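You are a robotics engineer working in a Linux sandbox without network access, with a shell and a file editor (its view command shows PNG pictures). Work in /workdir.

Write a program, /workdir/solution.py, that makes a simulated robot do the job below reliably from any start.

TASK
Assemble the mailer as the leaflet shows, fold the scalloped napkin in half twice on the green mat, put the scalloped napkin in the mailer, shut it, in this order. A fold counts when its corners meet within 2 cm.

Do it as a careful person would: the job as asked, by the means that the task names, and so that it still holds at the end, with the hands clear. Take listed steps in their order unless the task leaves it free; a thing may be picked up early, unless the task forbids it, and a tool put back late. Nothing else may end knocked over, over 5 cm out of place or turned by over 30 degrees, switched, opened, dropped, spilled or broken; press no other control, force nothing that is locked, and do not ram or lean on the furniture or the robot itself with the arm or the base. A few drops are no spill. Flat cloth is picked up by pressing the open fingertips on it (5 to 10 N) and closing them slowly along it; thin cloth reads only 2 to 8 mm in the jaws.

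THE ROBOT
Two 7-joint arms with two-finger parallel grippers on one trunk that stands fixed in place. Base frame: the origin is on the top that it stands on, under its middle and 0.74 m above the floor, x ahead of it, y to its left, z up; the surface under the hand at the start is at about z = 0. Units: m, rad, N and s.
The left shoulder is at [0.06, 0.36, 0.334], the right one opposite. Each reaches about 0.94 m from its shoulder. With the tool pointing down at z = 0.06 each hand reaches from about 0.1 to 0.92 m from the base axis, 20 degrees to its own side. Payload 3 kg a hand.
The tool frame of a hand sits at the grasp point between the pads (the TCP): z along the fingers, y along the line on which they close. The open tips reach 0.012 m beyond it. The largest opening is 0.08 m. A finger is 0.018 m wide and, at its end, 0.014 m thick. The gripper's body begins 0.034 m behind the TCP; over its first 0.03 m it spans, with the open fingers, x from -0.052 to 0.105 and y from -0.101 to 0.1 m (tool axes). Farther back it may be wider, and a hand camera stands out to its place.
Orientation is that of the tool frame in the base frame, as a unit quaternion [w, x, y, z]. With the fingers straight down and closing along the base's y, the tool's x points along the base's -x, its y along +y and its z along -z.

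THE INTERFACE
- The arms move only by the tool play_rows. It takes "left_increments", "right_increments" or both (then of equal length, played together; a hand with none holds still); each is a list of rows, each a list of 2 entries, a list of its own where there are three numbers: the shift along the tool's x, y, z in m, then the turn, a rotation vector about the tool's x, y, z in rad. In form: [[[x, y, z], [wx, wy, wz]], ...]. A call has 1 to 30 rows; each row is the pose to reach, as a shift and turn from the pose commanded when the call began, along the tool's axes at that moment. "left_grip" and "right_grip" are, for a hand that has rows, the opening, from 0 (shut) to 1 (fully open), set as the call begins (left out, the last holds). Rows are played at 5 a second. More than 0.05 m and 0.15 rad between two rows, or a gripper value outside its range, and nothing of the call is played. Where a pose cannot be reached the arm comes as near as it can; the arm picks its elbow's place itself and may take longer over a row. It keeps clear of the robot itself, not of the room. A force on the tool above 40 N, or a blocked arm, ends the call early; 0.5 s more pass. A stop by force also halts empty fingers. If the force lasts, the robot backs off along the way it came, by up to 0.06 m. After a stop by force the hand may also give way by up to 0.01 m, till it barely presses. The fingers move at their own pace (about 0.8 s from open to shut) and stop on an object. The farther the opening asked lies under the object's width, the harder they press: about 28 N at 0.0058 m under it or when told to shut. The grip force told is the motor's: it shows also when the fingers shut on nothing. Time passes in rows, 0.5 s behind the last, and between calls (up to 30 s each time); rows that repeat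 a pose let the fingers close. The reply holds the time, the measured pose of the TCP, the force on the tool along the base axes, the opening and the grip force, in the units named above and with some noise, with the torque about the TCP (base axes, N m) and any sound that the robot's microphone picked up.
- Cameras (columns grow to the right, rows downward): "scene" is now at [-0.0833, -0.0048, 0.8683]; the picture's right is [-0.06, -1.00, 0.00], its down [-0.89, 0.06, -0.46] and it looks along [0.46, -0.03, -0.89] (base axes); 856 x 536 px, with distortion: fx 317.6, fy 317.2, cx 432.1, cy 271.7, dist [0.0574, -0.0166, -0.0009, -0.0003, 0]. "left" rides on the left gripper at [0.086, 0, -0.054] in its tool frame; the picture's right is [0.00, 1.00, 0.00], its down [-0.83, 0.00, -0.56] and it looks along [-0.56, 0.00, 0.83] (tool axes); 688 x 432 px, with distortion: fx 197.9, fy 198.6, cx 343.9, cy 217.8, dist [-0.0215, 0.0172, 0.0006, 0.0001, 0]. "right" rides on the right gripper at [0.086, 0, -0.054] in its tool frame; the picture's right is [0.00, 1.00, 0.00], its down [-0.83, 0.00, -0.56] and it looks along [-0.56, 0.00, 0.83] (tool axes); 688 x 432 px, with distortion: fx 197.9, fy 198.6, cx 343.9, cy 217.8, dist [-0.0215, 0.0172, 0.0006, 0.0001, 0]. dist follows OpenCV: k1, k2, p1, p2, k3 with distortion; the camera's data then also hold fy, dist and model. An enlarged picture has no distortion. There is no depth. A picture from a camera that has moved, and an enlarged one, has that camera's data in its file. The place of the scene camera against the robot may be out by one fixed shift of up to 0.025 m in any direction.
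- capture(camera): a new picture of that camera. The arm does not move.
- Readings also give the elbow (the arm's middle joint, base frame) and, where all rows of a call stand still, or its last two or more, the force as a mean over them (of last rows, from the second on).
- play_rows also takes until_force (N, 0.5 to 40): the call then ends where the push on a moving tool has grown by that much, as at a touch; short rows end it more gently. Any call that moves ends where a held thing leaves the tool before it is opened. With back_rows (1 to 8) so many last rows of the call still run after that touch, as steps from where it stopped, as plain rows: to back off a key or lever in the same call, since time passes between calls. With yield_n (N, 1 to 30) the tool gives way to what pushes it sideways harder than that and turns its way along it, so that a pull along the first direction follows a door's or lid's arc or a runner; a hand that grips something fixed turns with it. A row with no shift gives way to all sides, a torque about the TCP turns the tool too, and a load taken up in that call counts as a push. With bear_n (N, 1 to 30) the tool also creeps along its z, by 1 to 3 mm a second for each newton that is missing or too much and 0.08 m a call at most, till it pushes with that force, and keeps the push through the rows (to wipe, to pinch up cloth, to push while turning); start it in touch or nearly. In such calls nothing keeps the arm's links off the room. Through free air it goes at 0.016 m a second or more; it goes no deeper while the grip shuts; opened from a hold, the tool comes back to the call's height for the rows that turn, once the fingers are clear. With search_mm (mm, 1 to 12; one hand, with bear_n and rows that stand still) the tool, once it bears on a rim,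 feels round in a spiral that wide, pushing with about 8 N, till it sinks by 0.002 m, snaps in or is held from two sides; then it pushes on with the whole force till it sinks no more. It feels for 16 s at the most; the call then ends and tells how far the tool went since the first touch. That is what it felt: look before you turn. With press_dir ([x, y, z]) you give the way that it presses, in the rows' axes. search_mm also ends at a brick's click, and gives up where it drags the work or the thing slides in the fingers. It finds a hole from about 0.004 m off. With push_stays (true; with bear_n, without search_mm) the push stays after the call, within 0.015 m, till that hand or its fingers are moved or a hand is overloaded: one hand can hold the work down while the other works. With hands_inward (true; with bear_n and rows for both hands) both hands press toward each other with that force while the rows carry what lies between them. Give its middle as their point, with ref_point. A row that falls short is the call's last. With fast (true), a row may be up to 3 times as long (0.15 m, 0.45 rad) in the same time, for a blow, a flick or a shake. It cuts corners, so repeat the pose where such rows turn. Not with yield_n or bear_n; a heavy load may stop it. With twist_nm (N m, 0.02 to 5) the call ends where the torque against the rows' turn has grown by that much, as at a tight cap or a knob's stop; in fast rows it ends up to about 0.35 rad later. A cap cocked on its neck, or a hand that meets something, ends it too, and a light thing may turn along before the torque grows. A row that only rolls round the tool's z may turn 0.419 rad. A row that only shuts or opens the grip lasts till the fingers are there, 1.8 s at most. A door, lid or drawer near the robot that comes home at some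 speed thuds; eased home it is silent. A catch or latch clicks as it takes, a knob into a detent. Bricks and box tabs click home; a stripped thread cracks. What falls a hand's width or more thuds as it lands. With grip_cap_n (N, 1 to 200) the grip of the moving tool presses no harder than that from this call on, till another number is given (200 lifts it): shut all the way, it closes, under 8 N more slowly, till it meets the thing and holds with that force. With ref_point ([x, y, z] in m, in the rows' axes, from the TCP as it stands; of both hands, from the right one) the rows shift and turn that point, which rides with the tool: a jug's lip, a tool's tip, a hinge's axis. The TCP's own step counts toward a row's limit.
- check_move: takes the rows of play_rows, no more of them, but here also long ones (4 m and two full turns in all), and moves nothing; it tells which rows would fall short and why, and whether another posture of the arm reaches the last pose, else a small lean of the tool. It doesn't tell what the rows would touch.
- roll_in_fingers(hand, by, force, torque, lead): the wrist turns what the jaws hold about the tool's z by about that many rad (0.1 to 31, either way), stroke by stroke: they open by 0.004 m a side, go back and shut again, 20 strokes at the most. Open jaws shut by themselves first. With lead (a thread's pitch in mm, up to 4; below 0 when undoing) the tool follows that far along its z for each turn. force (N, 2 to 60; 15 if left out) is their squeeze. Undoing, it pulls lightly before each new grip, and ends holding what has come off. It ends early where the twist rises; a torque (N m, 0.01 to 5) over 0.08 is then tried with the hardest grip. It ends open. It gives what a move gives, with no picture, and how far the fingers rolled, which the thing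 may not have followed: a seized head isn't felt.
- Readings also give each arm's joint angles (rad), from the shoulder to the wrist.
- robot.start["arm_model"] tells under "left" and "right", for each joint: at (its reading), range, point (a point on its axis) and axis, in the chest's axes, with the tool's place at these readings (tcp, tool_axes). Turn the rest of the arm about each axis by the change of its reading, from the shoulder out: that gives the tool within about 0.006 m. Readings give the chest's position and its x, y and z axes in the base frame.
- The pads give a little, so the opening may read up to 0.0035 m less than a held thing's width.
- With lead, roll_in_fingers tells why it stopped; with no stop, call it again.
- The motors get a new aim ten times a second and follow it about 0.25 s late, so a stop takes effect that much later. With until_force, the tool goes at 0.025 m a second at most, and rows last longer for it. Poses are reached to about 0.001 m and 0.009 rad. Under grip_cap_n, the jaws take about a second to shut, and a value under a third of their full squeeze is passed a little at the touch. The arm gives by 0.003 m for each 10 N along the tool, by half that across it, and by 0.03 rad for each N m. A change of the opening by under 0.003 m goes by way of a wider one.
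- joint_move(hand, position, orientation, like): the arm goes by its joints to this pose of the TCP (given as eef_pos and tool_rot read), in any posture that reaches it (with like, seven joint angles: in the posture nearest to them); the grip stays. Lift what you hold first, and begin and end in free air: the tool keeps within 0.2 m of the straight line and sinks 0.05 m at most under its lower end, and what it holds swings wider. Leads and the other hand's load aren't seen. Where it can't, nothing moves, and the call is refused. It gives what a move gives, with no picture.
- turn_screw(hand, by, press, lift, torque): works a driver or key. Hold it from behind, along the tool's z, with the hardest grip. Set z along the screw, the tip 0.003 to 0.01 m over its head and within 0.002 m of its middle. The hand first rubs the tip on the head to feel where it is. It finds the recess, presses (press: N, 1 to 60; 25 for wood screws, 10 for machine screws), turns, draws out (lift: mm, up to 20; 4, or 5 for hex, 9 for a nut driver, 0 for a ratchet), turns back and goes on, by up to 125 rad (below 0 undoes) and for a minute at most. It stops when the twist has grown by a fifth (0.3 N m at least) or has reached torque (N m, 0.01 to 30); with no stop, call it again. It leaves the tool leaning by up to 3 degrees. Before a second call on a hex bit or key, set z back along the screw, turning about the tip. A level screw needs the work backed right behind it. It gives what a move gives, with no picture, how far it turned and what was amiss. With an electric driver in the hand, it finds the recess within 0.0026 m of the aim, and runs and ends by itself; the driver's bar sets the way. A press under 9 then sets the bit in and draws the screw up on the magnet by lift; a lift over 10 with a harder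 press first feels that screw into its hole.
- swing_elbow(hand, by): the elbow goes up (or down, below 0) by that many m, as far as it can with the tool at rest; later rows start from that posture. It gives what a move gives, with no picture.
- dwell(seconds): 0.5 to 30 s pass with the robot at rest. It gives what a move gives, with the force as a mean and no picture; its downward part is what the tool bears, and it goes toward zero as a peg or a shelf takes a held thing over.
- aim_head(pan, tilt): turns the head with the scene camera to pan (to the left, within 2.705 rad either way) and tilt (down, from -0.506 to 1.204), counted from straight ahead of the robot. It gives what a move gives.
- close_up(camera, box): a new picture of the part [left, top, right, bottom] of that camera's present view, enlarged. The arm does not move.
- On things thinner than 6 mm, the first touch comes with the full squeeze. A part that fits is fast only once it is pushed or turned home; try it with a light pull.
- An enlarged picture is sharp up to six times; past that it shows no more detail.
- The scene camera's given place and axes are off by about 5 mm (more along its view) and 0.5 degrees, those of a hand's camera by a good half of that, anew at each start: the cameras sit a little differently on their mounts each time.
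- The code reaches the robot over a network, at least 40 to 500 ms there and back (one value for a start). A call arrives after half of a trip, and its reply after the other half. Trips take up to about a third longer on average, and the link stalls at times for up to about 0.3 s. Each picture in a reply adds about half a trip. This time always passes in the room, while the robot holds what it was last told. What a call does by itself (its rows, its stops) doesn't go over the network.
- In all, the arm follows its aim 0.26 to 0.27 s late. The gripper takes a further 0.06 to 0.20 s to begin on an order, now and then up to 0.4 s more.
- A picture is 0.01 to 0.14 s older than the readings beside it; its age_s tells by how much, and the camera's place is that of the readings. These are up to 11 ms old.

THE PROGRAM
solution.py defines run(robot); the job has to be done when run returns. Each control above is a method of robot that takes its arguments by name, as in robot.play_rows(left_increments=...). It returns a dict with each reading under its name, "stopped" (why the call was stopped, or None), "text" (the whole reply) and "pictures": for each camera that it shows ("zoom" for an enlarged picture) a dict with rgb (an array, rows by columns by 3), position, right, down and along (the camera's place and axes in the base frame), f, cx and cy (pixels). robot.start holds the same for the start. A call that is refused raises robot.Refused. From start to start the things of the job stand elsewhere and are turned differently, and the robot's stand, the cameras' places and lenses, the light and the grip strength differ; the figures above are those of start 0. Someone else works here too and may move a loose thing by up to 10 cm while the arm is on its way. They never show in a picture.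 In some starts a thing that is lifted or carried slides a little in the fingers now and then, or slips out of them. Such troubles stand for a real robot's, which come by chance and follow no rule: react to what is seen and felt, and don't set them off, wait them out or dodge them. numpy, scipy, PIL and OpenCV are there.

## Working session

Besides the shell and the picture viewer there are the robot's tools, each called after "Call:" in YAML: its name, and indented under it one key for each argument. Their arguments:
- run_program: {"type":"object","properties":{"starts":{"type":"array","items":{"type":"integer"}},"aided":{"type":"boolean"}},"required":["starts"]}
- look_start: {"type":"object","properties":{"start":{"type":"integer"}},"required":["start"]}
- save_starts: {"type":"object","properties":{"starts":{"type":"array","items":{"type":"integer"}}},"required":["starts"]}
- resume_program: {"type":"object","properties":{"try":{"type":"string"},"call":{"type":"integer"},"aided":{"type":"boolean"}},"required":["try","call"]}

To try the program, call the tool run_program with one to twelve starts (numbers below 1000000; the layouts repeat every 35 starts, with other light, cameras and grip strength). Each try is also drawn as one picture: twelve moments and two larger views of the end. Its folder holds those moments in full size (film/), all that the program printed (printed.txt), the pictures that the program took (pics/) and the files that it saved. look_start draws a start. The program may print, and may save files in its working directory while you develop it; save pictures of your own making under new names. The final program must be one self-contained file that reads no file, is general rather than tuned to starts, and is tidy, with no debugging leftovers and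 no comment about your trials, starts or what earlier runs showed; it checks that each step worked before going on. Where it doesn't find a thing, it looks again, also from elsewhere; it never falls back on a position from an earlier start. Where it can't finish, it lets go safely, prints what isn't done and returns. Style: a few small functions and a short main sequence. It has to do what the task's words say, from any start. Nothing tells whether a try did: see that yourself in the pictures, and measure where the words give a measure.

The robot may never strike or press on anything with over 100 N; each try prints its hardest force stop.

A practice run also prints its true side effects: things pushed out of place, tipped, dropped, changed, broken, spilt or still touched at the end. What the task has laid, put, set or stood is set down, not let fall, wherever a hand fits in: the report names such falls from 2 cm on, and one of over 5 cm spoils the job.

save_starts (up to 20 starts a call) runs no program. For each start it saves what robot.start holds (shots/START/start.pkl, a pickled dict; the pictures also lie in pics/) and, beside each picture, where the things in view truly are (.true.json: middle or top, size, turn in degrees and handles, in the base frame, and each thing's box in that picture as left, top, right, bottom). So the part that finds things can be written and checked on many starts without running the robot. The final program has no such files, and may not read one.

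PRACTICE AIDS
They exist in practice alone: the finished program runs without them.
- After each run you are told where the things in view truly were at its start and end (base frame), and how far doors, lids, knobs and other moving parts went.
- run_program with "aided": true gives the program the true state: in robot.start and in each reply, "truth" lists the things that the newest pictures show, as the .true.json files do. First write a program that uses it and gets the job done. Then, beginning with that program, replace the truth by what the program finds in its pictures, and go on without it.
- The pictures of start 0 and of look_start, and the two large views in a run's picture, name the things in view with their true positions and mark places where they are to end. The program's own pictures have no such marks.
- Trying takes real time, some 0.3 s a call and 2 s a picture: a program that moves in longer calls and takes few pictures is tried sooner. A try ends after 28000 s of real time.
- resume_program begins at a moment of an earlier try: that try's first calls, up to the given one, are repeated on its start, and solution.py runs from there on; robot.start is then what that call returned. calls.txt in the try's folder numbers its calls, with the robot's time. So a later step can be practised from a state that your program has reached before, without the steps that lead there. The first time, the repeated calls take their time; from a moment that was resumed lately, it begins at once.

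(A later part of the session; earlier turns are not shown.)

View /tmp/a.png

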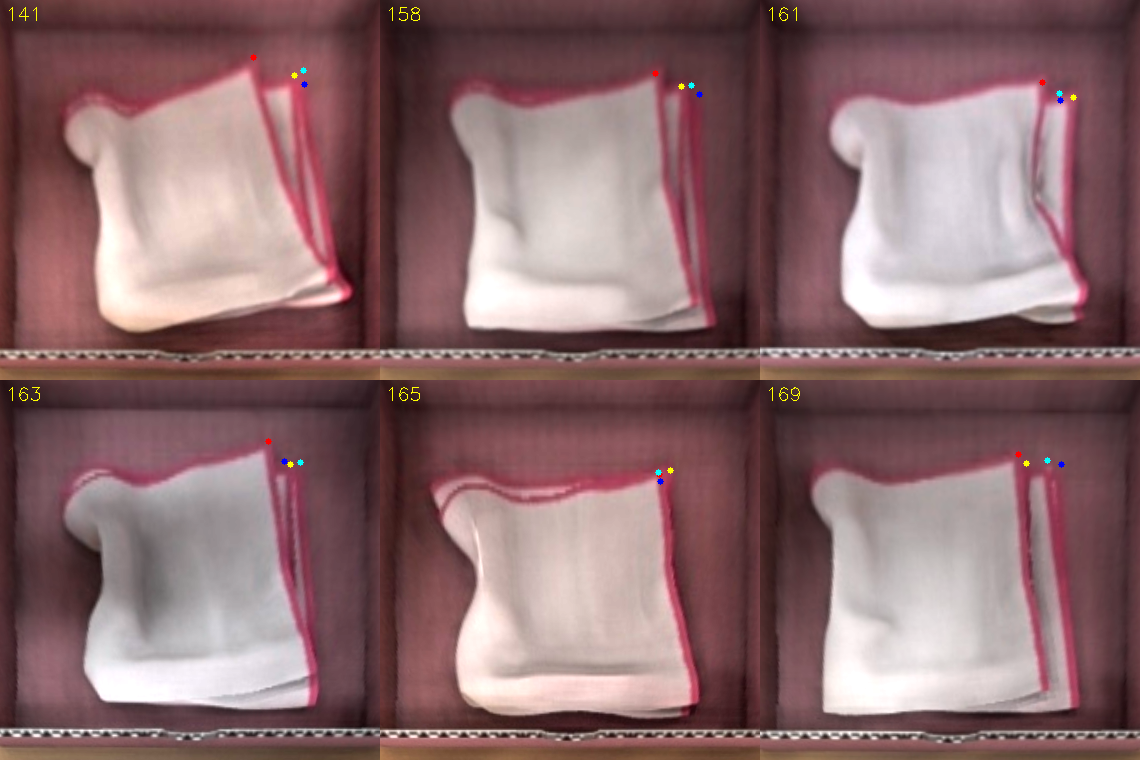

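```bash
cd /workdir; ls; wc -l src/*.py; cat src/napkin.py
```

```text
dev
log.txt
pics
runs
shots
solution.py
src
src_072
src_073
src_083
start0
  388 src/box.py
   66 src/card.py
  223 src/core.py
  227 src/main.py
  157 src/napkin.py
  444 src/plan.py
  458 src/see.py
 1963 total


# ---------------------------------------------------------------- handling the napkin

CLOTH = 0.004         # height of its top on the mat
LAYER = 0.0004        # and what each further layer adds
INSET = 0.05          # how far from its far edge the halved napkin is taken
QUARTER = 0.122       # its side when it lies in four


def drop_elbow(rig, hand):
    """Near the shoulder the forearm stands steep, and then the fingers chatter on the table."""
    if np.hypot(*(rig.aim[hand][:2, 3] - rig.arms[hand].points[0, :2])) < 0.48 and rig.now[hand + '_elbow'][2] > 0.54:
        rig.call('swing_elbow', hand=hand, by=-0.12)


def touch(rig, hand, spot, newtons):
    """Come down on `spot` in small steps till the hand pushes with about that force; returns its aim then."""
    rig.go(hand, shift(z=0.003) @ spot, speed=0.05, rest=2)
    rig.settle(hand)
    free, low = rig.force(hand)[2], shift(z=0.0005) @ spot
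    for _ in range(7):
        if not rig.jog(hand, low, 3):
            return shift(z=-0.001) @ spot
        push = rig.force(hand)[2] - free
        if push > 0.8 * newtons:
            break
        low = shift(z=-np.clip(0.0003 * (newtons - push), 0.0005, 0.0012)) @ low
    return low


def gather(rig, hand, spot, opening, newtons, slide=0):
    """Press the open fingers on the cloth and close them along it; returns how thick it is in the jaws.

    With `slide` the hand moves along its y as they close, so that one finger stays where it is.
    """
    rig.go(hand, shift(z=0.008) @ spot, grip=opening, speed=0.05)
    low, along = touch(rig, hand, spot, newtons), slide * opening / 2 * spot[:3, 1]
    for part in np.linspace(0, 1, int(opening / 0.006) + 1)[1:]:
        left = (1 - part) * opening
        rig.jog(hand, shift(*part * along + 0.0008 * (left < 0.012) * UP) @ low, 2, max(0.001, left))
    rig.go(hand, *[shift(*along + z * UP) @ spot for z in (0.002, 0.005)], speed=0.03, rest=2, grip=0)
    return rig.width(hand)


def pinch(rig, hand, spot, opening):
    drop_elbow(rig, hand)
    for attempt in range(8):
        if 0.0005 < gather(rig, hand, spot, opening + 0.004 * (attempt // 2), 4) < 0.012:
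            return
    raise Failed('the napkin could not be pinched')


def scoop(rig, hand, napkin, edge, layers, reach, enough):
    """Hold the cloth down about `reach` inside its left edge, and push all layers up against that finger with
    the other one. Returns how far inside the edge it was held down."""
    for tilt in (1.1, 1.6, 2.1):
        opening = reach + 0.005
        spot = edge @ tool((0, -reach, CLOTH + (layers - 1) * LAYER), 180, tilt, 90, (0, -opening / 2, 0))
        travel(rig, hand, shift(z=0.02) @ spot, opening)
        drop_elbow(rig, hand)
        napkin.confirm(take_view(rig, hand))
        if enough[0] < gather(rig, hand, spot, opening, 6, -1) < enough[1]:
            return reach
        rig.go(hand, edge @ tool((0, 0.014 - reach, 0.008), 180), grip=0.036, rest=3)
        rig.go(hand, shift(z=0.03) @ rig.aim[hand])
        reach += 0.003
    raise Failed('the fingers did not get all layers of the napkin')


def smooth(rig, hand, spot):
    """Hold the cloth down with the finger on the tool's +y side and stroke it flat with the other one."""
    rig.go(hand, shift(z=0.035) @ spot, grip=0, rest=2)
    low = touch(rig, hand, spot, 4)
    for opening in np.linspace(0.01, 0.08, 8):
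        rig.jog(hand, low @ shift(y=-opening / 2), 2, opening)
    rig.go(hand, shift(z=0.04) @ rig.aim[hand], speed=0.05)


def draw_out(rig, hand, napkin, corner, layers):
    """Slide a corner of the top layer out to the one under it, with the shut fingers."""
    spot = tool((*napkin.holds[corner], CLOTH + (layers - 1) * LAYER), 180)
    travel(rig, hand, shift(z=0.02) @ spot, 0)
    drop_elbow(rig, hand)
    rig.go(hand, shift(z=0.008) @ spot, speed=0.05)
    rig.go(hand, shift(*napkin.short[corner]) @ touch(rig, hand, spot, 3), speed=0.015, rest=1)
    rig.go(hand, shift(z=0.04) @ rig.aim[hand], speed=0.05)


def fold_by_ridge(rig, first, napkin, opening=0.024, length=0.105):
    """Lift the open napkin by its middle line, so that the halves hang together, and lay it down."""
    def both(middle, path, **options):
        rig.move({hand: [middle @ shift(x, 0, z) @ grip for x, z in path] for hand, grip in grips.items()}, **options)
    grips = {hand: tool((0, 0.085 * side, CLOTH), 90 * side, nod=15, point=(HALF, 0, 0))
             for hand, side in (('right', -1), ('left', 1))}
    for hand in (first, other(first)):
        travel(rig, hand, shift(z=0.02) @ napkin.middle @ grips[hand], opening)
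    napkin.confirm(take_view(rig, first))
    for hand, grip in grips.items():
        pinch(rig, hand, napkin.middle @ grip, opening)
    both(napkin.middle, [(0, 0.03), (0.3 * length, 0.8 * length)], speed=0.1)
    goal = flat(*rig.mat + (0, 0.012), 0)
    both(goal, [(length + 0.02, length + 0.035)], speed=0.1, rest=4)
    arc = [((length + 0.01) * (1 - sin(t)), (length - 0.003) * cos(t) + 0.003) for t in range(15, 91, 15)]
    both(goal, [(length, length + 0.003)] + arc, speed=0.06, rest=1)
    both(goal, [(-0.005, 0.007)], grip=dict.fromkeys(HANDS, 0.014), rest=3)
    both(goal, [(-0.012, 0.0095), (-0.02, 0.013), (-0.02, 0.055)], speed=0.04)     # tips the ridge outward


def fold_over(rig, hand, napkin):
    """Take the left end of the halved napkin over to the right one, and stroke its corners flat."""
    edge = napkin.edge(1, INSET)
    span = gap(edge, napkin.edge(-1, INSET))[0]
    reach = scoop(rig, hand, napkin, edge, 2, 0.046, (0.00205, 0.005))
    end, aside = span - reach - 0.002, 0.004 + np.clip(0.4 * napkin.lag, -0.005, 0.005)

    def at(along, z, lean):
        return edge @ tool((aside * (along - reach) / (end - reach), -along, z + THICK * sin(lean)), 180, lean, 270)
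    rig.go(hand, *[at(reach + t * (end - reach), CLOTH * (1 + t) + z, lean) for t, z, lean in (
        (0, .009, 0), (.03, .028, 0), (.16, .055, 4), (.5, .07, 14), (.8, .053, 24), (.95, .025, 30), (1, .002, 30))],
        speed=0.08, rest=1)
    rig.go(hand, at(end + 0.008, 0.012, 20), at(end + 0.016, 0.012, 5), grip=0.04, rest=3, speed=0.03, rate=0.4)
    rig.go(hand, shift(z=0.035) @ rig.aim[hand], speed=0.06)
    smooth(rig, hand, edge @ tool((INSET - 0.016, 0.045 - span, CLOTH + 3 * LAYER), 180, 1.2, 90))


def pick_napkin(rig, napkin):
    """Lift the folded napkin by all its layers; returns the length that hangs from the fingers."""
    edge = napkin.edge(1, 0.06)
    reach = scoop(rig, 'right', napkin, edge, 4, 0.044, (0.0023, 0.014))
    length = QUARTER - reach
    rig.go('right', *[edge @ tool((0, -reach - on * length, z), 180)
                      for on, z in ((0, 0.022), (0.3, 0.85 * length), (1, length + 0.07))], speed=0.1, rest=2)
    return length


def lay_on_mat(rig):
    """Put the hanging napkin back."""
    travel(rig, 'right', tool((*rig.mat + (0, -0.05), 0.15), 180))
    rig.go('right', tool((*rig.mat + (0, -0.05), 0.08), 180), tool((*rig.mat + (0, 0.02), 0.012), 180), speed=0.06)


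def lay_in_box(rig, length=0.078):
    """Draw the hanging napkin in over the side wall, so that its corners trail and do not curl under."""
    def at(x, z):
        return rig.box @ tool((x, -0.008, z), 270, nod=4)
    end = 0.054 - length
    travel(rig, 'right', at(0.14, length + 0.09))
    look(rig, elsewhere=False)
    travel(rig, 'right', at(0.14, length + 0.06))
    if rig.width('right') < 0.001:
        raise Failed('the napkin has slipped out of the fingers')
    rig.go('right', at(0.14, length + 0.025), at(0.075, length + 0.018), at(0.045, 0.07), at(0.02, 0.04),
           at(end + 0.018, 0.023), at(end, 0.018), speed=0.06, rest=1)
    rig.go('right', at(end - 0.01, 0.02), grip=0.02, rest=3)
    rig.go('right', at(end - 0.01, 0.07), speed=0.06)
    rig.go('right', rig.box @ tool((0, -0.03, 0.13), 270, nod=4))
```

```bash
cd /workdir; cat src/main.py; cat dev/c5.py; cat dev/mk.sh
```

```text
# ---------------------------------------------------------------- the job

ATTEMPTS = 3


def approach(rig, step):
    """Bring the first hand of `step` over its place and look; tells whether the mailer is still where it was."""
    trial = Rehearsal(rig)
    step(trial)
    if trial.holder and trial.holder == rig.holder:
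        return True
    if rig.holder:
        let_go(rig)
    hand, balls = swept(rig, step)
    stand_clear(rig, other(hand), balls)
    before, first = rig.box, trial.moments[0][1]
    travel(rig, hand, before @ shift(z=max(0., 0.14 - first[2, 3])) @ first)
    look(rig)
    return np.dot(gap(before, rig.box), (1, 0.15)) < 0.025


def move_box(rig, grip, path):
    def sliding(rig):
        take_front_wall(rig, *grip)
        slide_box(rig, [rig.box @ place for place in relative])
    relative = [np.linalg.inv(rig.box) @ place for place in path]
    if approach(rig, sliding):
        stand_clear(rig, other(grip[0]), np.concatenate([swept(rig, sliding)[1]] + [
            as_balls(card_points(place, rig.folds, 0.06)) for place in path[2::3]]))
        take_front_wall(rig, *grip)
        slide_box(rig, path)
        look(rig)


def make_room(rig, ways, yaws):
    """Slide the mailer to where one of the `ways` of doing a step has room, and return that way."""
    for _ in range(4):
        way, grip, path = best_place(rig, ways, yaws)
        if not grip or rig.folds['lid'] >= 45:
            break
        move_box(rig, grip, path)
    return way


def place_blank(rig, ways, yaws):
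    """The same for the flat blank, which takes both hands."""
    for _ in range(7):
        rig.spare = [0]  # dev
        grip, path = best_carry(rig, ways[0], yaws)
        log('== blank', np.round(np.float64(rig.spare)).tolist(), [(*np.round(p[:2, 3] - (0, rig.mat[1]), 2).tolist(), round(heading(p[:, 0]) % 360)) for p in [rig.box] + path[-1:]], grip and [np.round(g[:2, 3], 2).tolist() for g in grip.values()])  # dev
        if not path:
            break
        try:
            if approach(rig, lambda rig: carry_blank(rig, grip, [])):
                carry_blank(rig, grip, path)
        except Failed as trouble:
            print('moving the blank: %s' % trouble)
            back_off(rig)
        look(rig)
    return ways[0]


def achieve(rig, what, done, step, yaws, *variants):
    """Do `step` until `done` is seen to hold."""
    ways = [lambda rig, variant=variant: step(rig, *variant) for variant in variants]
    tries = 0
    while not done(rig.folds):
        tries += 1
        if tries > ATTEMPTS:
            raise Failed(what)
        try:
            place = make_room if rig.folds['front'] > 30 else place_blank
            way = place(rig, ways, range(yaws[0], yaws[1] + 1, 10))
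            if approach(rig, way):
                way(rig)
            else:
                tries -= 0.7
        except Failed as trouble:
            print('%s: %s' % (what, trouble))
            back_off(rig)
        look(rig)


def back_off(rig):
    """Open the hands where they are and lift them."""
    end_hold(rig)
    rig.move({hand: [shift(z=0.003) @ rig.aim[hand]] for hand in HANDS}, grip=dict.fromkeys(HANDS, 0.04), rest=4)
    rig.move({hand: [shift(z=max(0., 0.14 - rig.aim[hand][2, 3])) @ rig.aim[hand]] for hand in HANDS}, speed=0.08)


def assemble(rig):
    achieve(rig, 'raise the front wall', lambda f: f['front'] > 35, raise_front_wall, (180, 220), ())
    achieve(rig, 'raise the back wall', lambda f: f['back'] > 16, raise_back_wall, (180, 240), ())
    achieve(rig, 'stand the back wall up', lambda f: f['back'] > 66, crease_back_wall, (150, 230),
            *[('right', side, lean) for side in (1, -1) for lean in (1, 18)])
    for hand, side, yaws in (('right', 1, (220, 290)), ('left', -1, (270, 320))):
        achieve(rig, 'fold the ears in', lambda f: min(f['front ear', side], f['back ear', side]) >= SQUARE,
                fold_ears, yaws, (hand, side))
    for hand, side in (('left', -1), ('right', 1)):
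        achieve(rig, 'close the side walls', lambda f: side in rig.clicked and f['outer', side] > 75,
                close_side, (240, 310), (hand, side))
    for side, yaws in ((1, (270, 310)), (-1, (120, 170))):
        achieve(rig, 'fold the wings', lambda f: f['wing', side] > 30, fold_wing, yaws,
                ('right', side, 45), ('right', side, 38))
    achieve(rig, 'fold the tuck', lambda f: f['tuck'] > 45, fold_tuck, (120, 300),
            *[('right', side, 15, 180) for side in (1, -1)])


def shut_lid(rig, pitch, lean):
    if rig.folds['lid'] < 45:
        lower_lid(rig, pitch, lean)
        look(rig)
    if rig.folds['lid'] >= 45:
        tuck_in(rig)


def rest(rig, hands=HANDS):
    """Hands away from the mat and the mailer."""
    for hand in hands:
        across = (-0.5, -0.3, -0.1, 0.1) if hand == 'left' else (-0.1, 0.1)
        over_mat = [(*rig.mat + (x, y), z, 0.12) for x in (-0.1, 0, 0.1) for y in across for z in (0, 0.2)]
        stand_clear(rig, hand, np.concatenate([as_balls(card_points(rig.box, rig.folds)), over_mat]))


def survey(rig):
    """Find the mat and the blank, and learn the cameras' errors by looking at the blank from several sides."""
    pan, tilt = rig.now['head pan, tilt']
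    for turn in (0.25, -0.25, None):
        first = View(rig, 'scene', rig.overview)
        middle, cover = densest(first, first.card > 0.5, 0.3)
        if see_table(rig, first) and cover > 0.15:
            break
        if turn is None:
            raise Failed('the mat and the mailer are not to be seen')
        rig.call('aim_head', pan=pan + turn, tilt=tilt)
        rig.overview = rig.call('capture', camera='scene')['pictures']['scene']
    rig.box = search_place([first], flat(*middle, 0), rig.folds, 0.15, 180)
    rig.go('left', shift(-0.04, 0, 0.05) @ rig.aim['left'])
    for hand, sides in (('right', ((260, 240, 280), (110, 130, 90))), ('left', ((200, 180, 220), (50, 70, 30)))):
        target = apply(rig.box, (0, 0.03, 0))
        stand_clear(rig, other(hand), np.array([(*target[:2], z, 0.2) for z in (0.1, 0.3, 0.5)]))
        for facings in sides:
            go_to_view(rig, hand, target, facings)
            if not rig.skew.any():
                align_scene(rig, first, take_view(rig, hand))
            look(rig, elsewhere=False)
            see_table(rig, first)


def fold_napkin(rig):
    """Fold the napkin till it is seen to lie in four, and set its corners right after each fold."""
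    hand, side, touch_ups = HANDS[int(rig.mat[1] < 0.2)], None, [0, 3, 1]
    for _ in range(13):
        rest(rig, [other(hand)])
        napkin = look_at_napkin(rig, hand)
        side = side or napkin.size.mean()
        misfit = abs(napkin.size - side / np.array([(1, 1), (2, 1), (2, 2)])).max(1)
        folds = misfit.argmin()
        spread = napkin.spread[:3 - folds]
        if misfit[folds] > 0.04 or spread.max() > (0.045 if touch_ups[folds] else 0.022):
            raise Failed('the corners of the napkin do not meet')
        try:
            if spread.max() > 0.008 and touch_ups[folds]:
                touch_ups[folds] -= 1
                draw_out(rig, hand, napkin, spread.argmax(), 2 ** folds)
            elif folds == 2:
                return
            else:
                (fold_by_ridge, fold_over)[folds](rig, hand, napkin)
        except Failed as trouble:
            print('folding the napkin: %s' % trouble)
            back_off(rig)
    raise Failed('the napkin would not be folded')


def pack(rig):
    """Take the folded napkin into the mailer."""
    rest(rig, ['left'])
    for _ in range(5):
        napkin = look_at_napkin(rig, 'right')
        if napkin.spread.max() > 0.035:
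            break
        try:
            lay_in_box(rig, pick_napkin(rig, napkin))
        except Failed as trouble:
            print('packing the napkin: %s' % trouble)
            if 0.001 < rig.width('right') < 0.015:
                lay_on_mat(rig)
            back_off(rig)
            continue
        rig.packed = napkin_inside(rig)
        if rig.packed:
            return look(rig)
    raise Failed('the napkin could not be put in the mailer')


def clear_mat(rig):
    """Slide the mailer away from the mat, to where the napkin can be laid in it."""
    rig.keep_off = 0.11
    make_room(rig, [lay_in_box], range(230, 301, 10))
    rig.keep_off = 0.
    let_go(rig)


def shut(rig):
    achieve(rig, 'shut the lid', lambda f: f['lid'] > 84, shut_lid, (260, 290), (62, 45), (68, 45), (66, 52))
    rest(rig)
    look(rig, ['lid', 'tuck'], elsewhere=False)
    if rig.folds['lid'] < 84 or rig.folds['tuck'] < 65:
        raise Failed('the lid is not tucked in')


def run(robot):
    rig = Rig(robot)
    steps = ((survey, 'finding the things'), (assemble, 'assembling the mailer'), (clear_mat, 'clearing the mat'),
             (fold_napkin, 'folding the napkin'), (pack, 'putting it in the mailer'), (shut, 'shutting the mailer'))
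    for done, (step, _) in enumerate(steps):
        try:
            step(rig)
        except Failed as trouble:
            print('Gave up (%s). Not done: %s.' % (trouble, ', '.join(what for _, what in steps[done:])))
            with suppress(Failed):
                back_off(rig)
            return
    print('The folded napkin is in the mailer, and the mailer is shut.')
_draw=draw_out
def draw_out(rig,hand,n,c,layers):
    print('DRAW%d%s'%(c,np.round(1000*n.short[c]).astype(int).tolist()),end=' '); _draw(rig,hand,n,c,layers)
_lan=look_at_napkin
def look_at_napkin(rig,hand):
    n=_lan(rig,hand)
    if not MOCK:
        C=1000*np.array(rig.T['scalloped napkin']['own_corners'])[:,:2]; D=np.linalg.norm(C[:,None]-C,axis=2)+999*np.eye(4)
        if 100<D[D<900].max()<300: print('pairs',np.round(D.min(1)[np.argsort(C[:,1])][[0,3]]).astype(int).tolist(),end=' ')
    return n
@guarded
def run(r):
    survey(r); assemble(r); print(); r.step='clear'; clear_mat(r); fold_napkin(r); pack(r); corners(r,'packed'); shut(r)
    if not MOCK: print(r.changes(),'%.0fs'%r.now['clock'])
#!/bin/bash
# usage: mk.sh file...  -> solution.py = sources + aid + files
cd /workdir; cat src/core.py src/card.py src/plan.py src/box.py src/napkin.py $(ls src/see.py 2>/dev/null) src/main.py dev/aid.py "$@" > solution.py
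```

```bash
cd /workdir; cat /tmp/inbox.py; grep -n "def \|^class " src/see.py; sed -n '/^class Napkin/,$p' src/see.py
```

```text
import sys,glob,pickle,os
exec(''.join(open('/workdir/src/%s.py'%n).read() for n in('core','card','plan','box','napkin','see')))
ims=[]
for dd in sorted(glob.glob('/workdir/runs/0[78][23]_start1??')):
    fs=sorted(glob.glob(dd+'/nap*.pkl'))
    if len(fs)<4: continue
    d=pickle.load(open(fs[-1],'rb')); e=pickle.load(open(fs[-2],'rb'))
    if 'box' not in d: continue
    C=np.array(d['T']['scalloped napkin']['own_corners']); L=1000*apply(np.linalg.inv(d['box']),C)
    M=1000*np.array(e['T']['scalloped napkin']['own_corners'])
    f=lambda v:str(np.round(v).astype(int).tolist()).replace(' ','')
    # mat: along hang = -y, across = x ; box: along = +x
    print(dd[14:],'yaw%3.0f'%(heading(d['box'][:,0])%360),'c1',f(L[1,:2]),'box',f((L-L[1])[[0,3,2],:2]),'mat',f(((M-M[1])[[0,3,2]][:,[1,0]]*(-1,1))),'span %.0f'%np.linalg.norm(L[:,None]-L,axis=2).max())
    if dd[-3:] in sys.argv[1:]:
        cam,p,now=d['shots'][-1]; p=dict(p); p['rgb']=cv2.imdecode(p['rgb'],1)
        class R: pass
        r=R(); r.skew=d['skew']; r.now=now; r.arms={h:Arm(d['arm'],h) for h in HANDS}
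        v=View(r,cam,p); g=np.mgrid[.095:-.095:380j,-.095:.095:380j]; P=apply(d['box'],np.stack([g[1],g[0],0*g[0]+.006],-1).reshape(-1,3))
        px=v.project(P)[0].reshape(380,380,2).astype('f4'); i=cv2.remap(p['rgb'],px[...,0],px[...,1],1)[...,::-1]; i=np.uint8(np.clip(255.*i/np.percentile(i,99),0,255)).copy()
        for k,c in enumerate(L): cv2.circle(i,(int(190+2*c[0]),int(190-2*c[1])),3,[(0,0,255),(255,0,0),(255,255,0),(0,255,255)][k],-1)
        cv2.putText(i,dd[-3:],(5,20),0,.6,(0,255,255),1); ims.append(i)
while len(ims)%3: ims.append(0*ims[0])
cv2.imwrite('/tmp/a.png',np.concatenate([np.concatenate(ims[k:k+3],1) for k in range(0,len(ims),3)],0))
8:def camera_doubt():
13:def nudge(twist):
19:class View:
22:    def __init__(self, rig, camera, picture):
42:    def pose(self):
45:    def project(self, points):
51:    def rays(self, pixels):
54:    def grid(self, step):
57:    def sample(self, image, pixels):
60:    def clear_of_arms(self):
73:def take_view(rig, camera, points=None):
94:def panel_map():
102:def rim_points():
116:def carried_by(crease):
127:def cast(eye, rays, poses, names=NAMES):
140:def visible_rim(view, poses, names):
166:def edge_offsets(view, pixels, normal, step, against):
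184:def find_edges(view, poses, reach, names=NAMES):
197:def locked(rig, crease):
204:class Sighting:
207:    def __init__(self, rig, views, box, folds, reaches=(0.008, 0.005, 0.003)):
234:    def measure(self, view, poses, reach):
239:        def rigid(pose):
247:def search_place(views, box, folds, far, turn):
263:def search_crease(views, box, folds, crease, within):
282:def refold(rig, views, seen, creases):
296:def sight(rig, views, creases):
309:def take_views(rig):
321:def look(rig, creases=(), elsewhere=True):
357:def from_above(view, images, middle, half, z, step):
365:def densest(view, image, side):
372:def see_table(rig, view):
385:def align_scene(rig, scene, close):
392:def patch(mask, worth, mend=1):
400:class Napkin:
403:    def __init__(self, view, middle):
428:    def edge(self, side, inset):
433:    def confirm(self, view):
442:def look_at_napkin(rig, hand):
452:def napkin_inside(rig):
class Napkin:
    """The napkin as it lies near `middle`; its frame is at its far right corner, with y along its far edge."""

    def __init__(self, view, middle):
        cells, pink, wood, free = from_above(view, (view.pink, view.wood, view.free), middle, 0.26, CLOTH, 0.001)
        on_mat = abs(cells - middle).max(2) < MAT - 0.006
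        white = (abs(pink) < 0.2) & (wood < 0.5) & (free > 0.5) & (cells[..., 0] < middle[0] + MAT)
        hem = (pink > 0.2) & (on_mat | (cv2.dilate(pink, np.ones((5, 5))) > 0.65))
        cloth = cv2.erode(np.uint8(patch(white | hem, on_mat, 5)), np.ones((GLOW, GLOW))) > 0
        self.whole = cloth.sum() > 5000 and free[cv2.dilate(np.uint8(cloth), np.ones((13, 13))) > 0].min() > 0.5
        if not self.whole:
            return
        self.near, (self.inside, around) = middle, (
            change(np.uint8(cloth), np.ones((27, 27))) > 0 for change in (cv2.erode, cv2.dilate))
        self.outside = (abs(cells - middle).max(2) < MAT - 0.02) & ~around
        points, face = cells[cloth], cells[patch(white & cloth, on_mat)]
        yaw = (cv2.minAreaRect(np.float32(1000 * points))[2] + 45) % 90 - 45
        diagonals = np.array([(cos(yaw + by), sin(yaw + by)) for by in (-45, 45)]).T
        corners, top = points[np.argmax(points @ diagonals, 0)], face[np.argmax(face @ diagonals, 0)]
        self.frame = flat(*corners[0], heading(corners[1] - corners[0]) - 90)
        self.points = (points - corners[0]) @ self.frame[:2, :2]
        self.size, self.spread = np.ptp(self.points, axis=0), np.linalg.norm(corners - top, axis=1) - HEM
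        self.holds, self.short = top - 0.025 * diagonals.T, corners - top - (HEM + 0.001) * diagonals.T
        self.lag = np.diff(corners - top, axis=0)[0] @ self.frame[:2, 0]     # of the top layer's left corner
        x, y = (self.points - self.points.mean(0))[abs(self.points[:, 0] / self.size[0] + 0.5) < 0.4].T
        yaw = heading(self.frame[:, 0]) + np.degrees(np.polyfit(x, y, 1)[0]) / 2
        self.middle = flat(*points.mean(0), yaw) @ shift(-0.0025)     # its far edge, seen aslant, blurs outward

    def edge(self, side, inset):
        """A frame on its left (`side` 1) or right edge, `inset` from the far one."""
        across = side * self.points[abs(self.points[:, 0] + inset) < 0.01, 1]
        return self.frame @ shift(-inset, side * across.max())

    def confirm(self, view):
        """Make sure that it still lies as it was seen."""
        pink, free = from_above(view, (view.pink, view.free), self.near, 0.26, CLOTH, 0.001)[1:]
        wrong = (free > 0.5) & np.where(pink < -0.2, self.inside, self.outside)
        print('c%d' % wrong.sum(), end=' ')  # dev
        if wrong.sum() > 600:
            raise Failed('the napkin has been moved')


def look_at_napkin(rig, hand):
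    """Hold a hand's camera over the mat and find the napkin; from farther up if it is not all in view."""
    for x, y, height in ((0, 0, 0.2), (0.02, 0, 0.28), (-0.04, -0.06, 0.3)):
        travel(rig, hand, tool((*rig.mat + (x, y), height), 180))
        napkin = Napkin(take_view(rig, hand), rig.mat)
        if napkin.whole:
            return napkin
    raise Failed('the napkin is not to be seen')


def napkin_inside(rig):
    """Whether the right hand, held over the open mailer, sees the white of the napkin on its floor."""
    view = take_view(rig, 'right')
    pixels = view.project(apply(rig.box, np.mgrid[-0.07:0.07:29j, -0.06:0.06:25j, 0.006:0.006:1j].T[0]))[0]
    free, white = (view.sample(image, pixels) for image in (view.free, view.free & (abs(view.pink) < 0.2)))
    print('white %.2f of %.2f' % (white.sum() / (free.sum() + 1), free.mean()), end=' ')  # dev
    return white.sum() > 0.3 * free.sum()
```

```bash
cd /workdir; ls runs | tail -14; ls runs/083_start158 runs/083_start158/pics | head -80; sed -n '440,540p' runs/083_start158/calls.txt | cut -c1-150
```

```text
082_start7
082_start8
083_start156
083_start157
083_start158
083_start159
083_start161
083_start163
083_start165
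083_start167
083_start168
083_start169
083_start170
083_start171
runs/083_start158:
calls.txt
film
film.png
log.txt
look001.pkl
look002.pkl
look003.pkl
look004.pkl
look005.pkl
look006.pkl
look007.pkl
look008.pkl
look009.pkl
look010.pkl
look011.pkl
look012.pkl
look013.pkl
look014.pkl
look015.pkl
look016.pkl
look017.pkl
look018.pkl
look019.pkl
look020.pkl
look021.pkl
look022.pkl
look023.pkl
look024.pkl
look025.pkl
look026.pkl
look027.pkl
look028.pkl
look029.pkl
look030.pkl
look031.pkl
look032.pkl
look033.pkl
look034.pkl
look035.pkl
look036.pkl
look037.pkl
look038.pkl
look039.pkl
look040.pkl
look041.pkl
look042.pkl
look043.pkl
look044.pkl
nap425.pkl
nap468.pkl
nap508.pkl
nap510.pkl
nap540.pkl
pics
printed.txt
solution.py

runs/083_start158/pics:
000_left.json
000_left.png
000_right.json
000_right.png
000_scene.json
000_scene.png
004_right.json
004_right.png
006_zoom.json
006_zoom.png
007_left.json
007_left.png
008_right.json
008_right.png
012_zoom.json
012_zoom.png
013_left.json
013_left.png
014_right.json
014_right.png
021_zoom.json
440 743.1 s play_rows
441 744.4 s play_rows
442 745.6 s play_rows
443 747.1 s play_rows
444 750.4 s swing_elbow
445 751.4 s play_rows
446 752.7 s play_rows
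447 753.9 s play_rows
448 755.2 s play_rows
449 756.4 s play_rows
450 757.7 s play_rows
451 759.5 s play_rows
452 761.4 s play_rows
453 763.0 s play_rows
454 764.4 s play_rows
455 765.9 s play_rows
456 767.7 s play_rows
457 770.4 s play_rows
458 775.4 s play_rows
459 776.9 s play_rows
460 779.3 s play_rows
461 781.0 s play_rows
462 784.2 s joint_move
463 786.8 s joint_move
464 787.6 s play_rows
465 789.3 s play_rows
466 792.7 s joint_move
467 793.5 s play_rows
468 793.7 s capture
469 795.8 s play_rows
470 797.7 s joint_move
471 798.7 s play_rows
472 798.9 s capture
473 800.0 s play_rows
474 801.3 s play_rows
475 802.7 s play_rows
476 804.0 s play_rows
477 805.2 s play_rows
478 806.8 s play_rows
479 807.8 s play_rows
480 809.4 s play_rows
481 810.9 s play_rows
482 812.5 s play_rows
483 814.1 s play_rows
484 815.7 s play_rows
485 816.8 s play_rows
486 818.2 s play_rows
487 822.9 s play_rows
488 825.5 s play_rows
489 826.8 s play_rows
490 826.9 s capture
491 828.2 s play_rows
492 830.1 s play_rows
493 831.4 s play_rows
494 832.6 s play_rows
495 833.9 s play_rows
496 835.4 s play_rows
497 836.5 s play_rows
498 837.5 s play_rows
499 838.6 s play_rows
500 839.6 s play_rows
501 841.2 s play_rows
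502 842.3 s play_rows
503 843.3 s play_rows
504 844.8 s play_rows
505 846.2 s play_rows
506 847.5 s joint_move
507 848.3 s play_rows
508 848.5 s capture
509 849.6 s play_rows
510 849.8 s capture
511 851.7 s play_rows
512 852.8 s joint_move
513 854.1 s play_rows
514 854.2 s capture
515 855.4 s play_rows
516 856.6 s play_rows
517 857.9 s play_rows
518 859.1 s play_rows
519 860.5 s play_rows
520 861.7 s play_rows
521 862.8 s play_rows
522 863.8 s play_rows
523 865.4 s play_rows
524 866.9 s play_rows
525 868.5 s play_rows
526 870.1 s play_rows
527 871.6 s play_rows
528 872.7 s play_rows
529 874.1 s play_rows
530 877.0 s play_rows
531 880.1 s joint_move
532 881.0 s play_rows
533 881.1 s close_up
534 881.4 s capture
535 882.7 s play_rows
536 887.9 s play_rows
537 889.4 s play_rows
538 891.0 s play_rows
539 892.1 s play_rows
540 892.2 s capture
```

```bash
cd /workdir; python3 /tmp/inbox.py 158 169 156 157 159 167 2>&1 | tail -40
```

```text
072_start108 yaw230 c1 [48,50] box [[3,-1],[2,2],[10,-5]] mat [[2,-2],[2,2],[8,-6]] span 11
072_start109 yaw229 c1 [57,45] box [[-8,6],[4,0],[-1,-1]] mat [[8,4],[12,2],[4,1]] span 13
072_start111 yaw230 c1 [49,48] box [[2,4],[3,1],[-2,-1]] mat [[8,2],[10,-1],[5,-3]] span 7
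072_start116 yaw239 c1 [47,57] box [[4,-3],[5,-4],[11,-11]] mat [[5,-5],[4,-4],[8,-10]] span 16
072_start118 yaw230 c1 [55,46] box [[-3,0],[6,-17],[0,-3]] mat [[5,-3],[12,-17],[6,-8]] span 20
072_start119 yaw230 c1 [61,48] box [[-15,4],[-13,3],[0,4]] mat [[-3,-1],[-2,-1],[7,-2]] span 17
072_start125 yaw230 c1 [57,47] box [[-8,11],[5,4],[-1,2]] mat [[4,8],[14,3],[6,2]] span 15
072_start129 yaw230 c1 [49,50] box [[0,-6],[4,-12],[-1,-1]] mat [[7,-7],[10,-8],[6,-3]] span 14
072_start131 yaw230 c1 [46,52] box [[7,-6],[14,-20],[-1,-2]] mat [[9,-5],[16,-17],[-2,-1]] span 25
072_start138 yaw230 c1 [65,42] box [[-15,3],[-5,5],[0,3]] mat [[-4,0],[3,1],[6,0]] span 17
072_start139 yaw230 c1 [44,49] box [[6,-2],[3,-1],[9,-8]] mat [[6,-5],[4,-2],[8,-6]] span 12
073_start140 yaw230 c1 [57,43] box [[0,1],[0,3],[12,1]] mat [[7,31],[7,32],[14,32]] span 14
073_start141 yaw230 c1 [57,53] box [[-26,14],[-5,5],[-1,7]] mat [[-7,3],[5,-5],[5,4]] span 29
073_start142 yaw230 c1 [50,47] box [[-7,10],[4,1],[-1,-1]] mat [[10,0],[12,-3],[5,0]] span 14
073_start145 yaw270 c1 [56,43] box [[-10,13],[-5,7],[-1,4]] mat [[-4,13],[4,5],[4,2]] span 17
073_start147 yaw250 c1 [42,49] box [[-1,7],[1,8],[0,2]] mat [[9,3],[11,3],[5,1]] span 8
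073_start148 yaw260 c1 [55,54] box [[-4,-1],[-4,-5],[0,-6]] mat [[5,-1],[5,-4],[7,-6]] span 7
073_start149 yaw239 c1 [44,54] box [[7,3],[8,2],[0,0]] mat [[11,6],[16,4],[3,2]] span 17
073_start150 yaw230 c1 [59,49] box [[-17,15],[1,2],[-4,2]] mat [[-11,11],[5,-3],[-3,1]] span 23
073_start152 yaw230 c1 [53,47] box [[1,6],[3,5],[-2,1]] mat [[14,3],[14,5],[4,1]] span 8
073_start155 yaw230 c1 [56,61] box [[-4,-8],[-3,-7],[9,-6]] mat [[-2,-9],[1,-7],[9,-7]] span 13
073_start162 yaw240 c1 [56,54] box [[-5,1],[-4,-3],[1,-8]] mat [[2,-5],[5,-10],[9,-15]] span 12
073_start166 yaw250 c1 [53,58] box [[-15,3],[-3,-6],[-3,0]] mat [[-7,-1],[6,-11],[5,-4]] span 16
083_start156 yaw270 c1 [52,44] box [[-7,11],[4,2],[1,0]] mat [[3,3],[8,-2],[4,-2]] span 14
083_start157 yaw229 c1 [55,44] box [[-9,6],[4,0],[-1,1]] mat [[5,10],[10,4],[5,3]] span 13
083_start158 yaw230 c1 [65,48] box [[-22,10],[-9,4],[-4,5]] mat [[-1,2],[6,-5],[7,-1]] span 25
083_start159 yaw230 c1 [58,50] box [[-8,0],[4,-5],[-3,-1]] mat [[6,0],[13,-4],[2,-1]] span 13
083_start161 yaw230 c1 [55,45] box [[-9,9],[7,2],[0,4]] mat [[2,3],[10,-2],[2,0]] span 17
083_start163 yaw260 c1 [47,54] box [[-8,10],[3,-1],[8,-1]] mat [[2,-1],[5,-4],[6,-1]] span 19
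083_start165 yaw230 c1 [45,44] box [[0,4],[5,5],[-1,4]] mat [[4,0],[9,3],[3,5]] span 8
083_start167 yaw250 c1 [54,53] box [[-10,7],[2,0],[-4,0]] mat [[8,2],[14,-2],[3,0]] span 14
083_start168 yaw240 c1 [51,54] box [[-4,-3],[-2,-5],[0,-1]] mat [[4,-5],[7,-7],[6,-2]] span 8
083_start169 yaw230 c1 [56,53] box [[-22,5],[-18,1],[-7,2]] mat [[-4,0],[-3,-1],[4,-2]] span 23
083_start170 yaw240 c1 [57,56] box [[-8,-4],[-8,-7],[-10,3]] mat [[2,-5],[3,-6],[8,-6]] span 11
083_start171 yaw240 c1 [48,54] box [[-7,0],[-3,-2],[1,-2]] mat [[3,-2],[7,-5],[8,-1]] span 9
```

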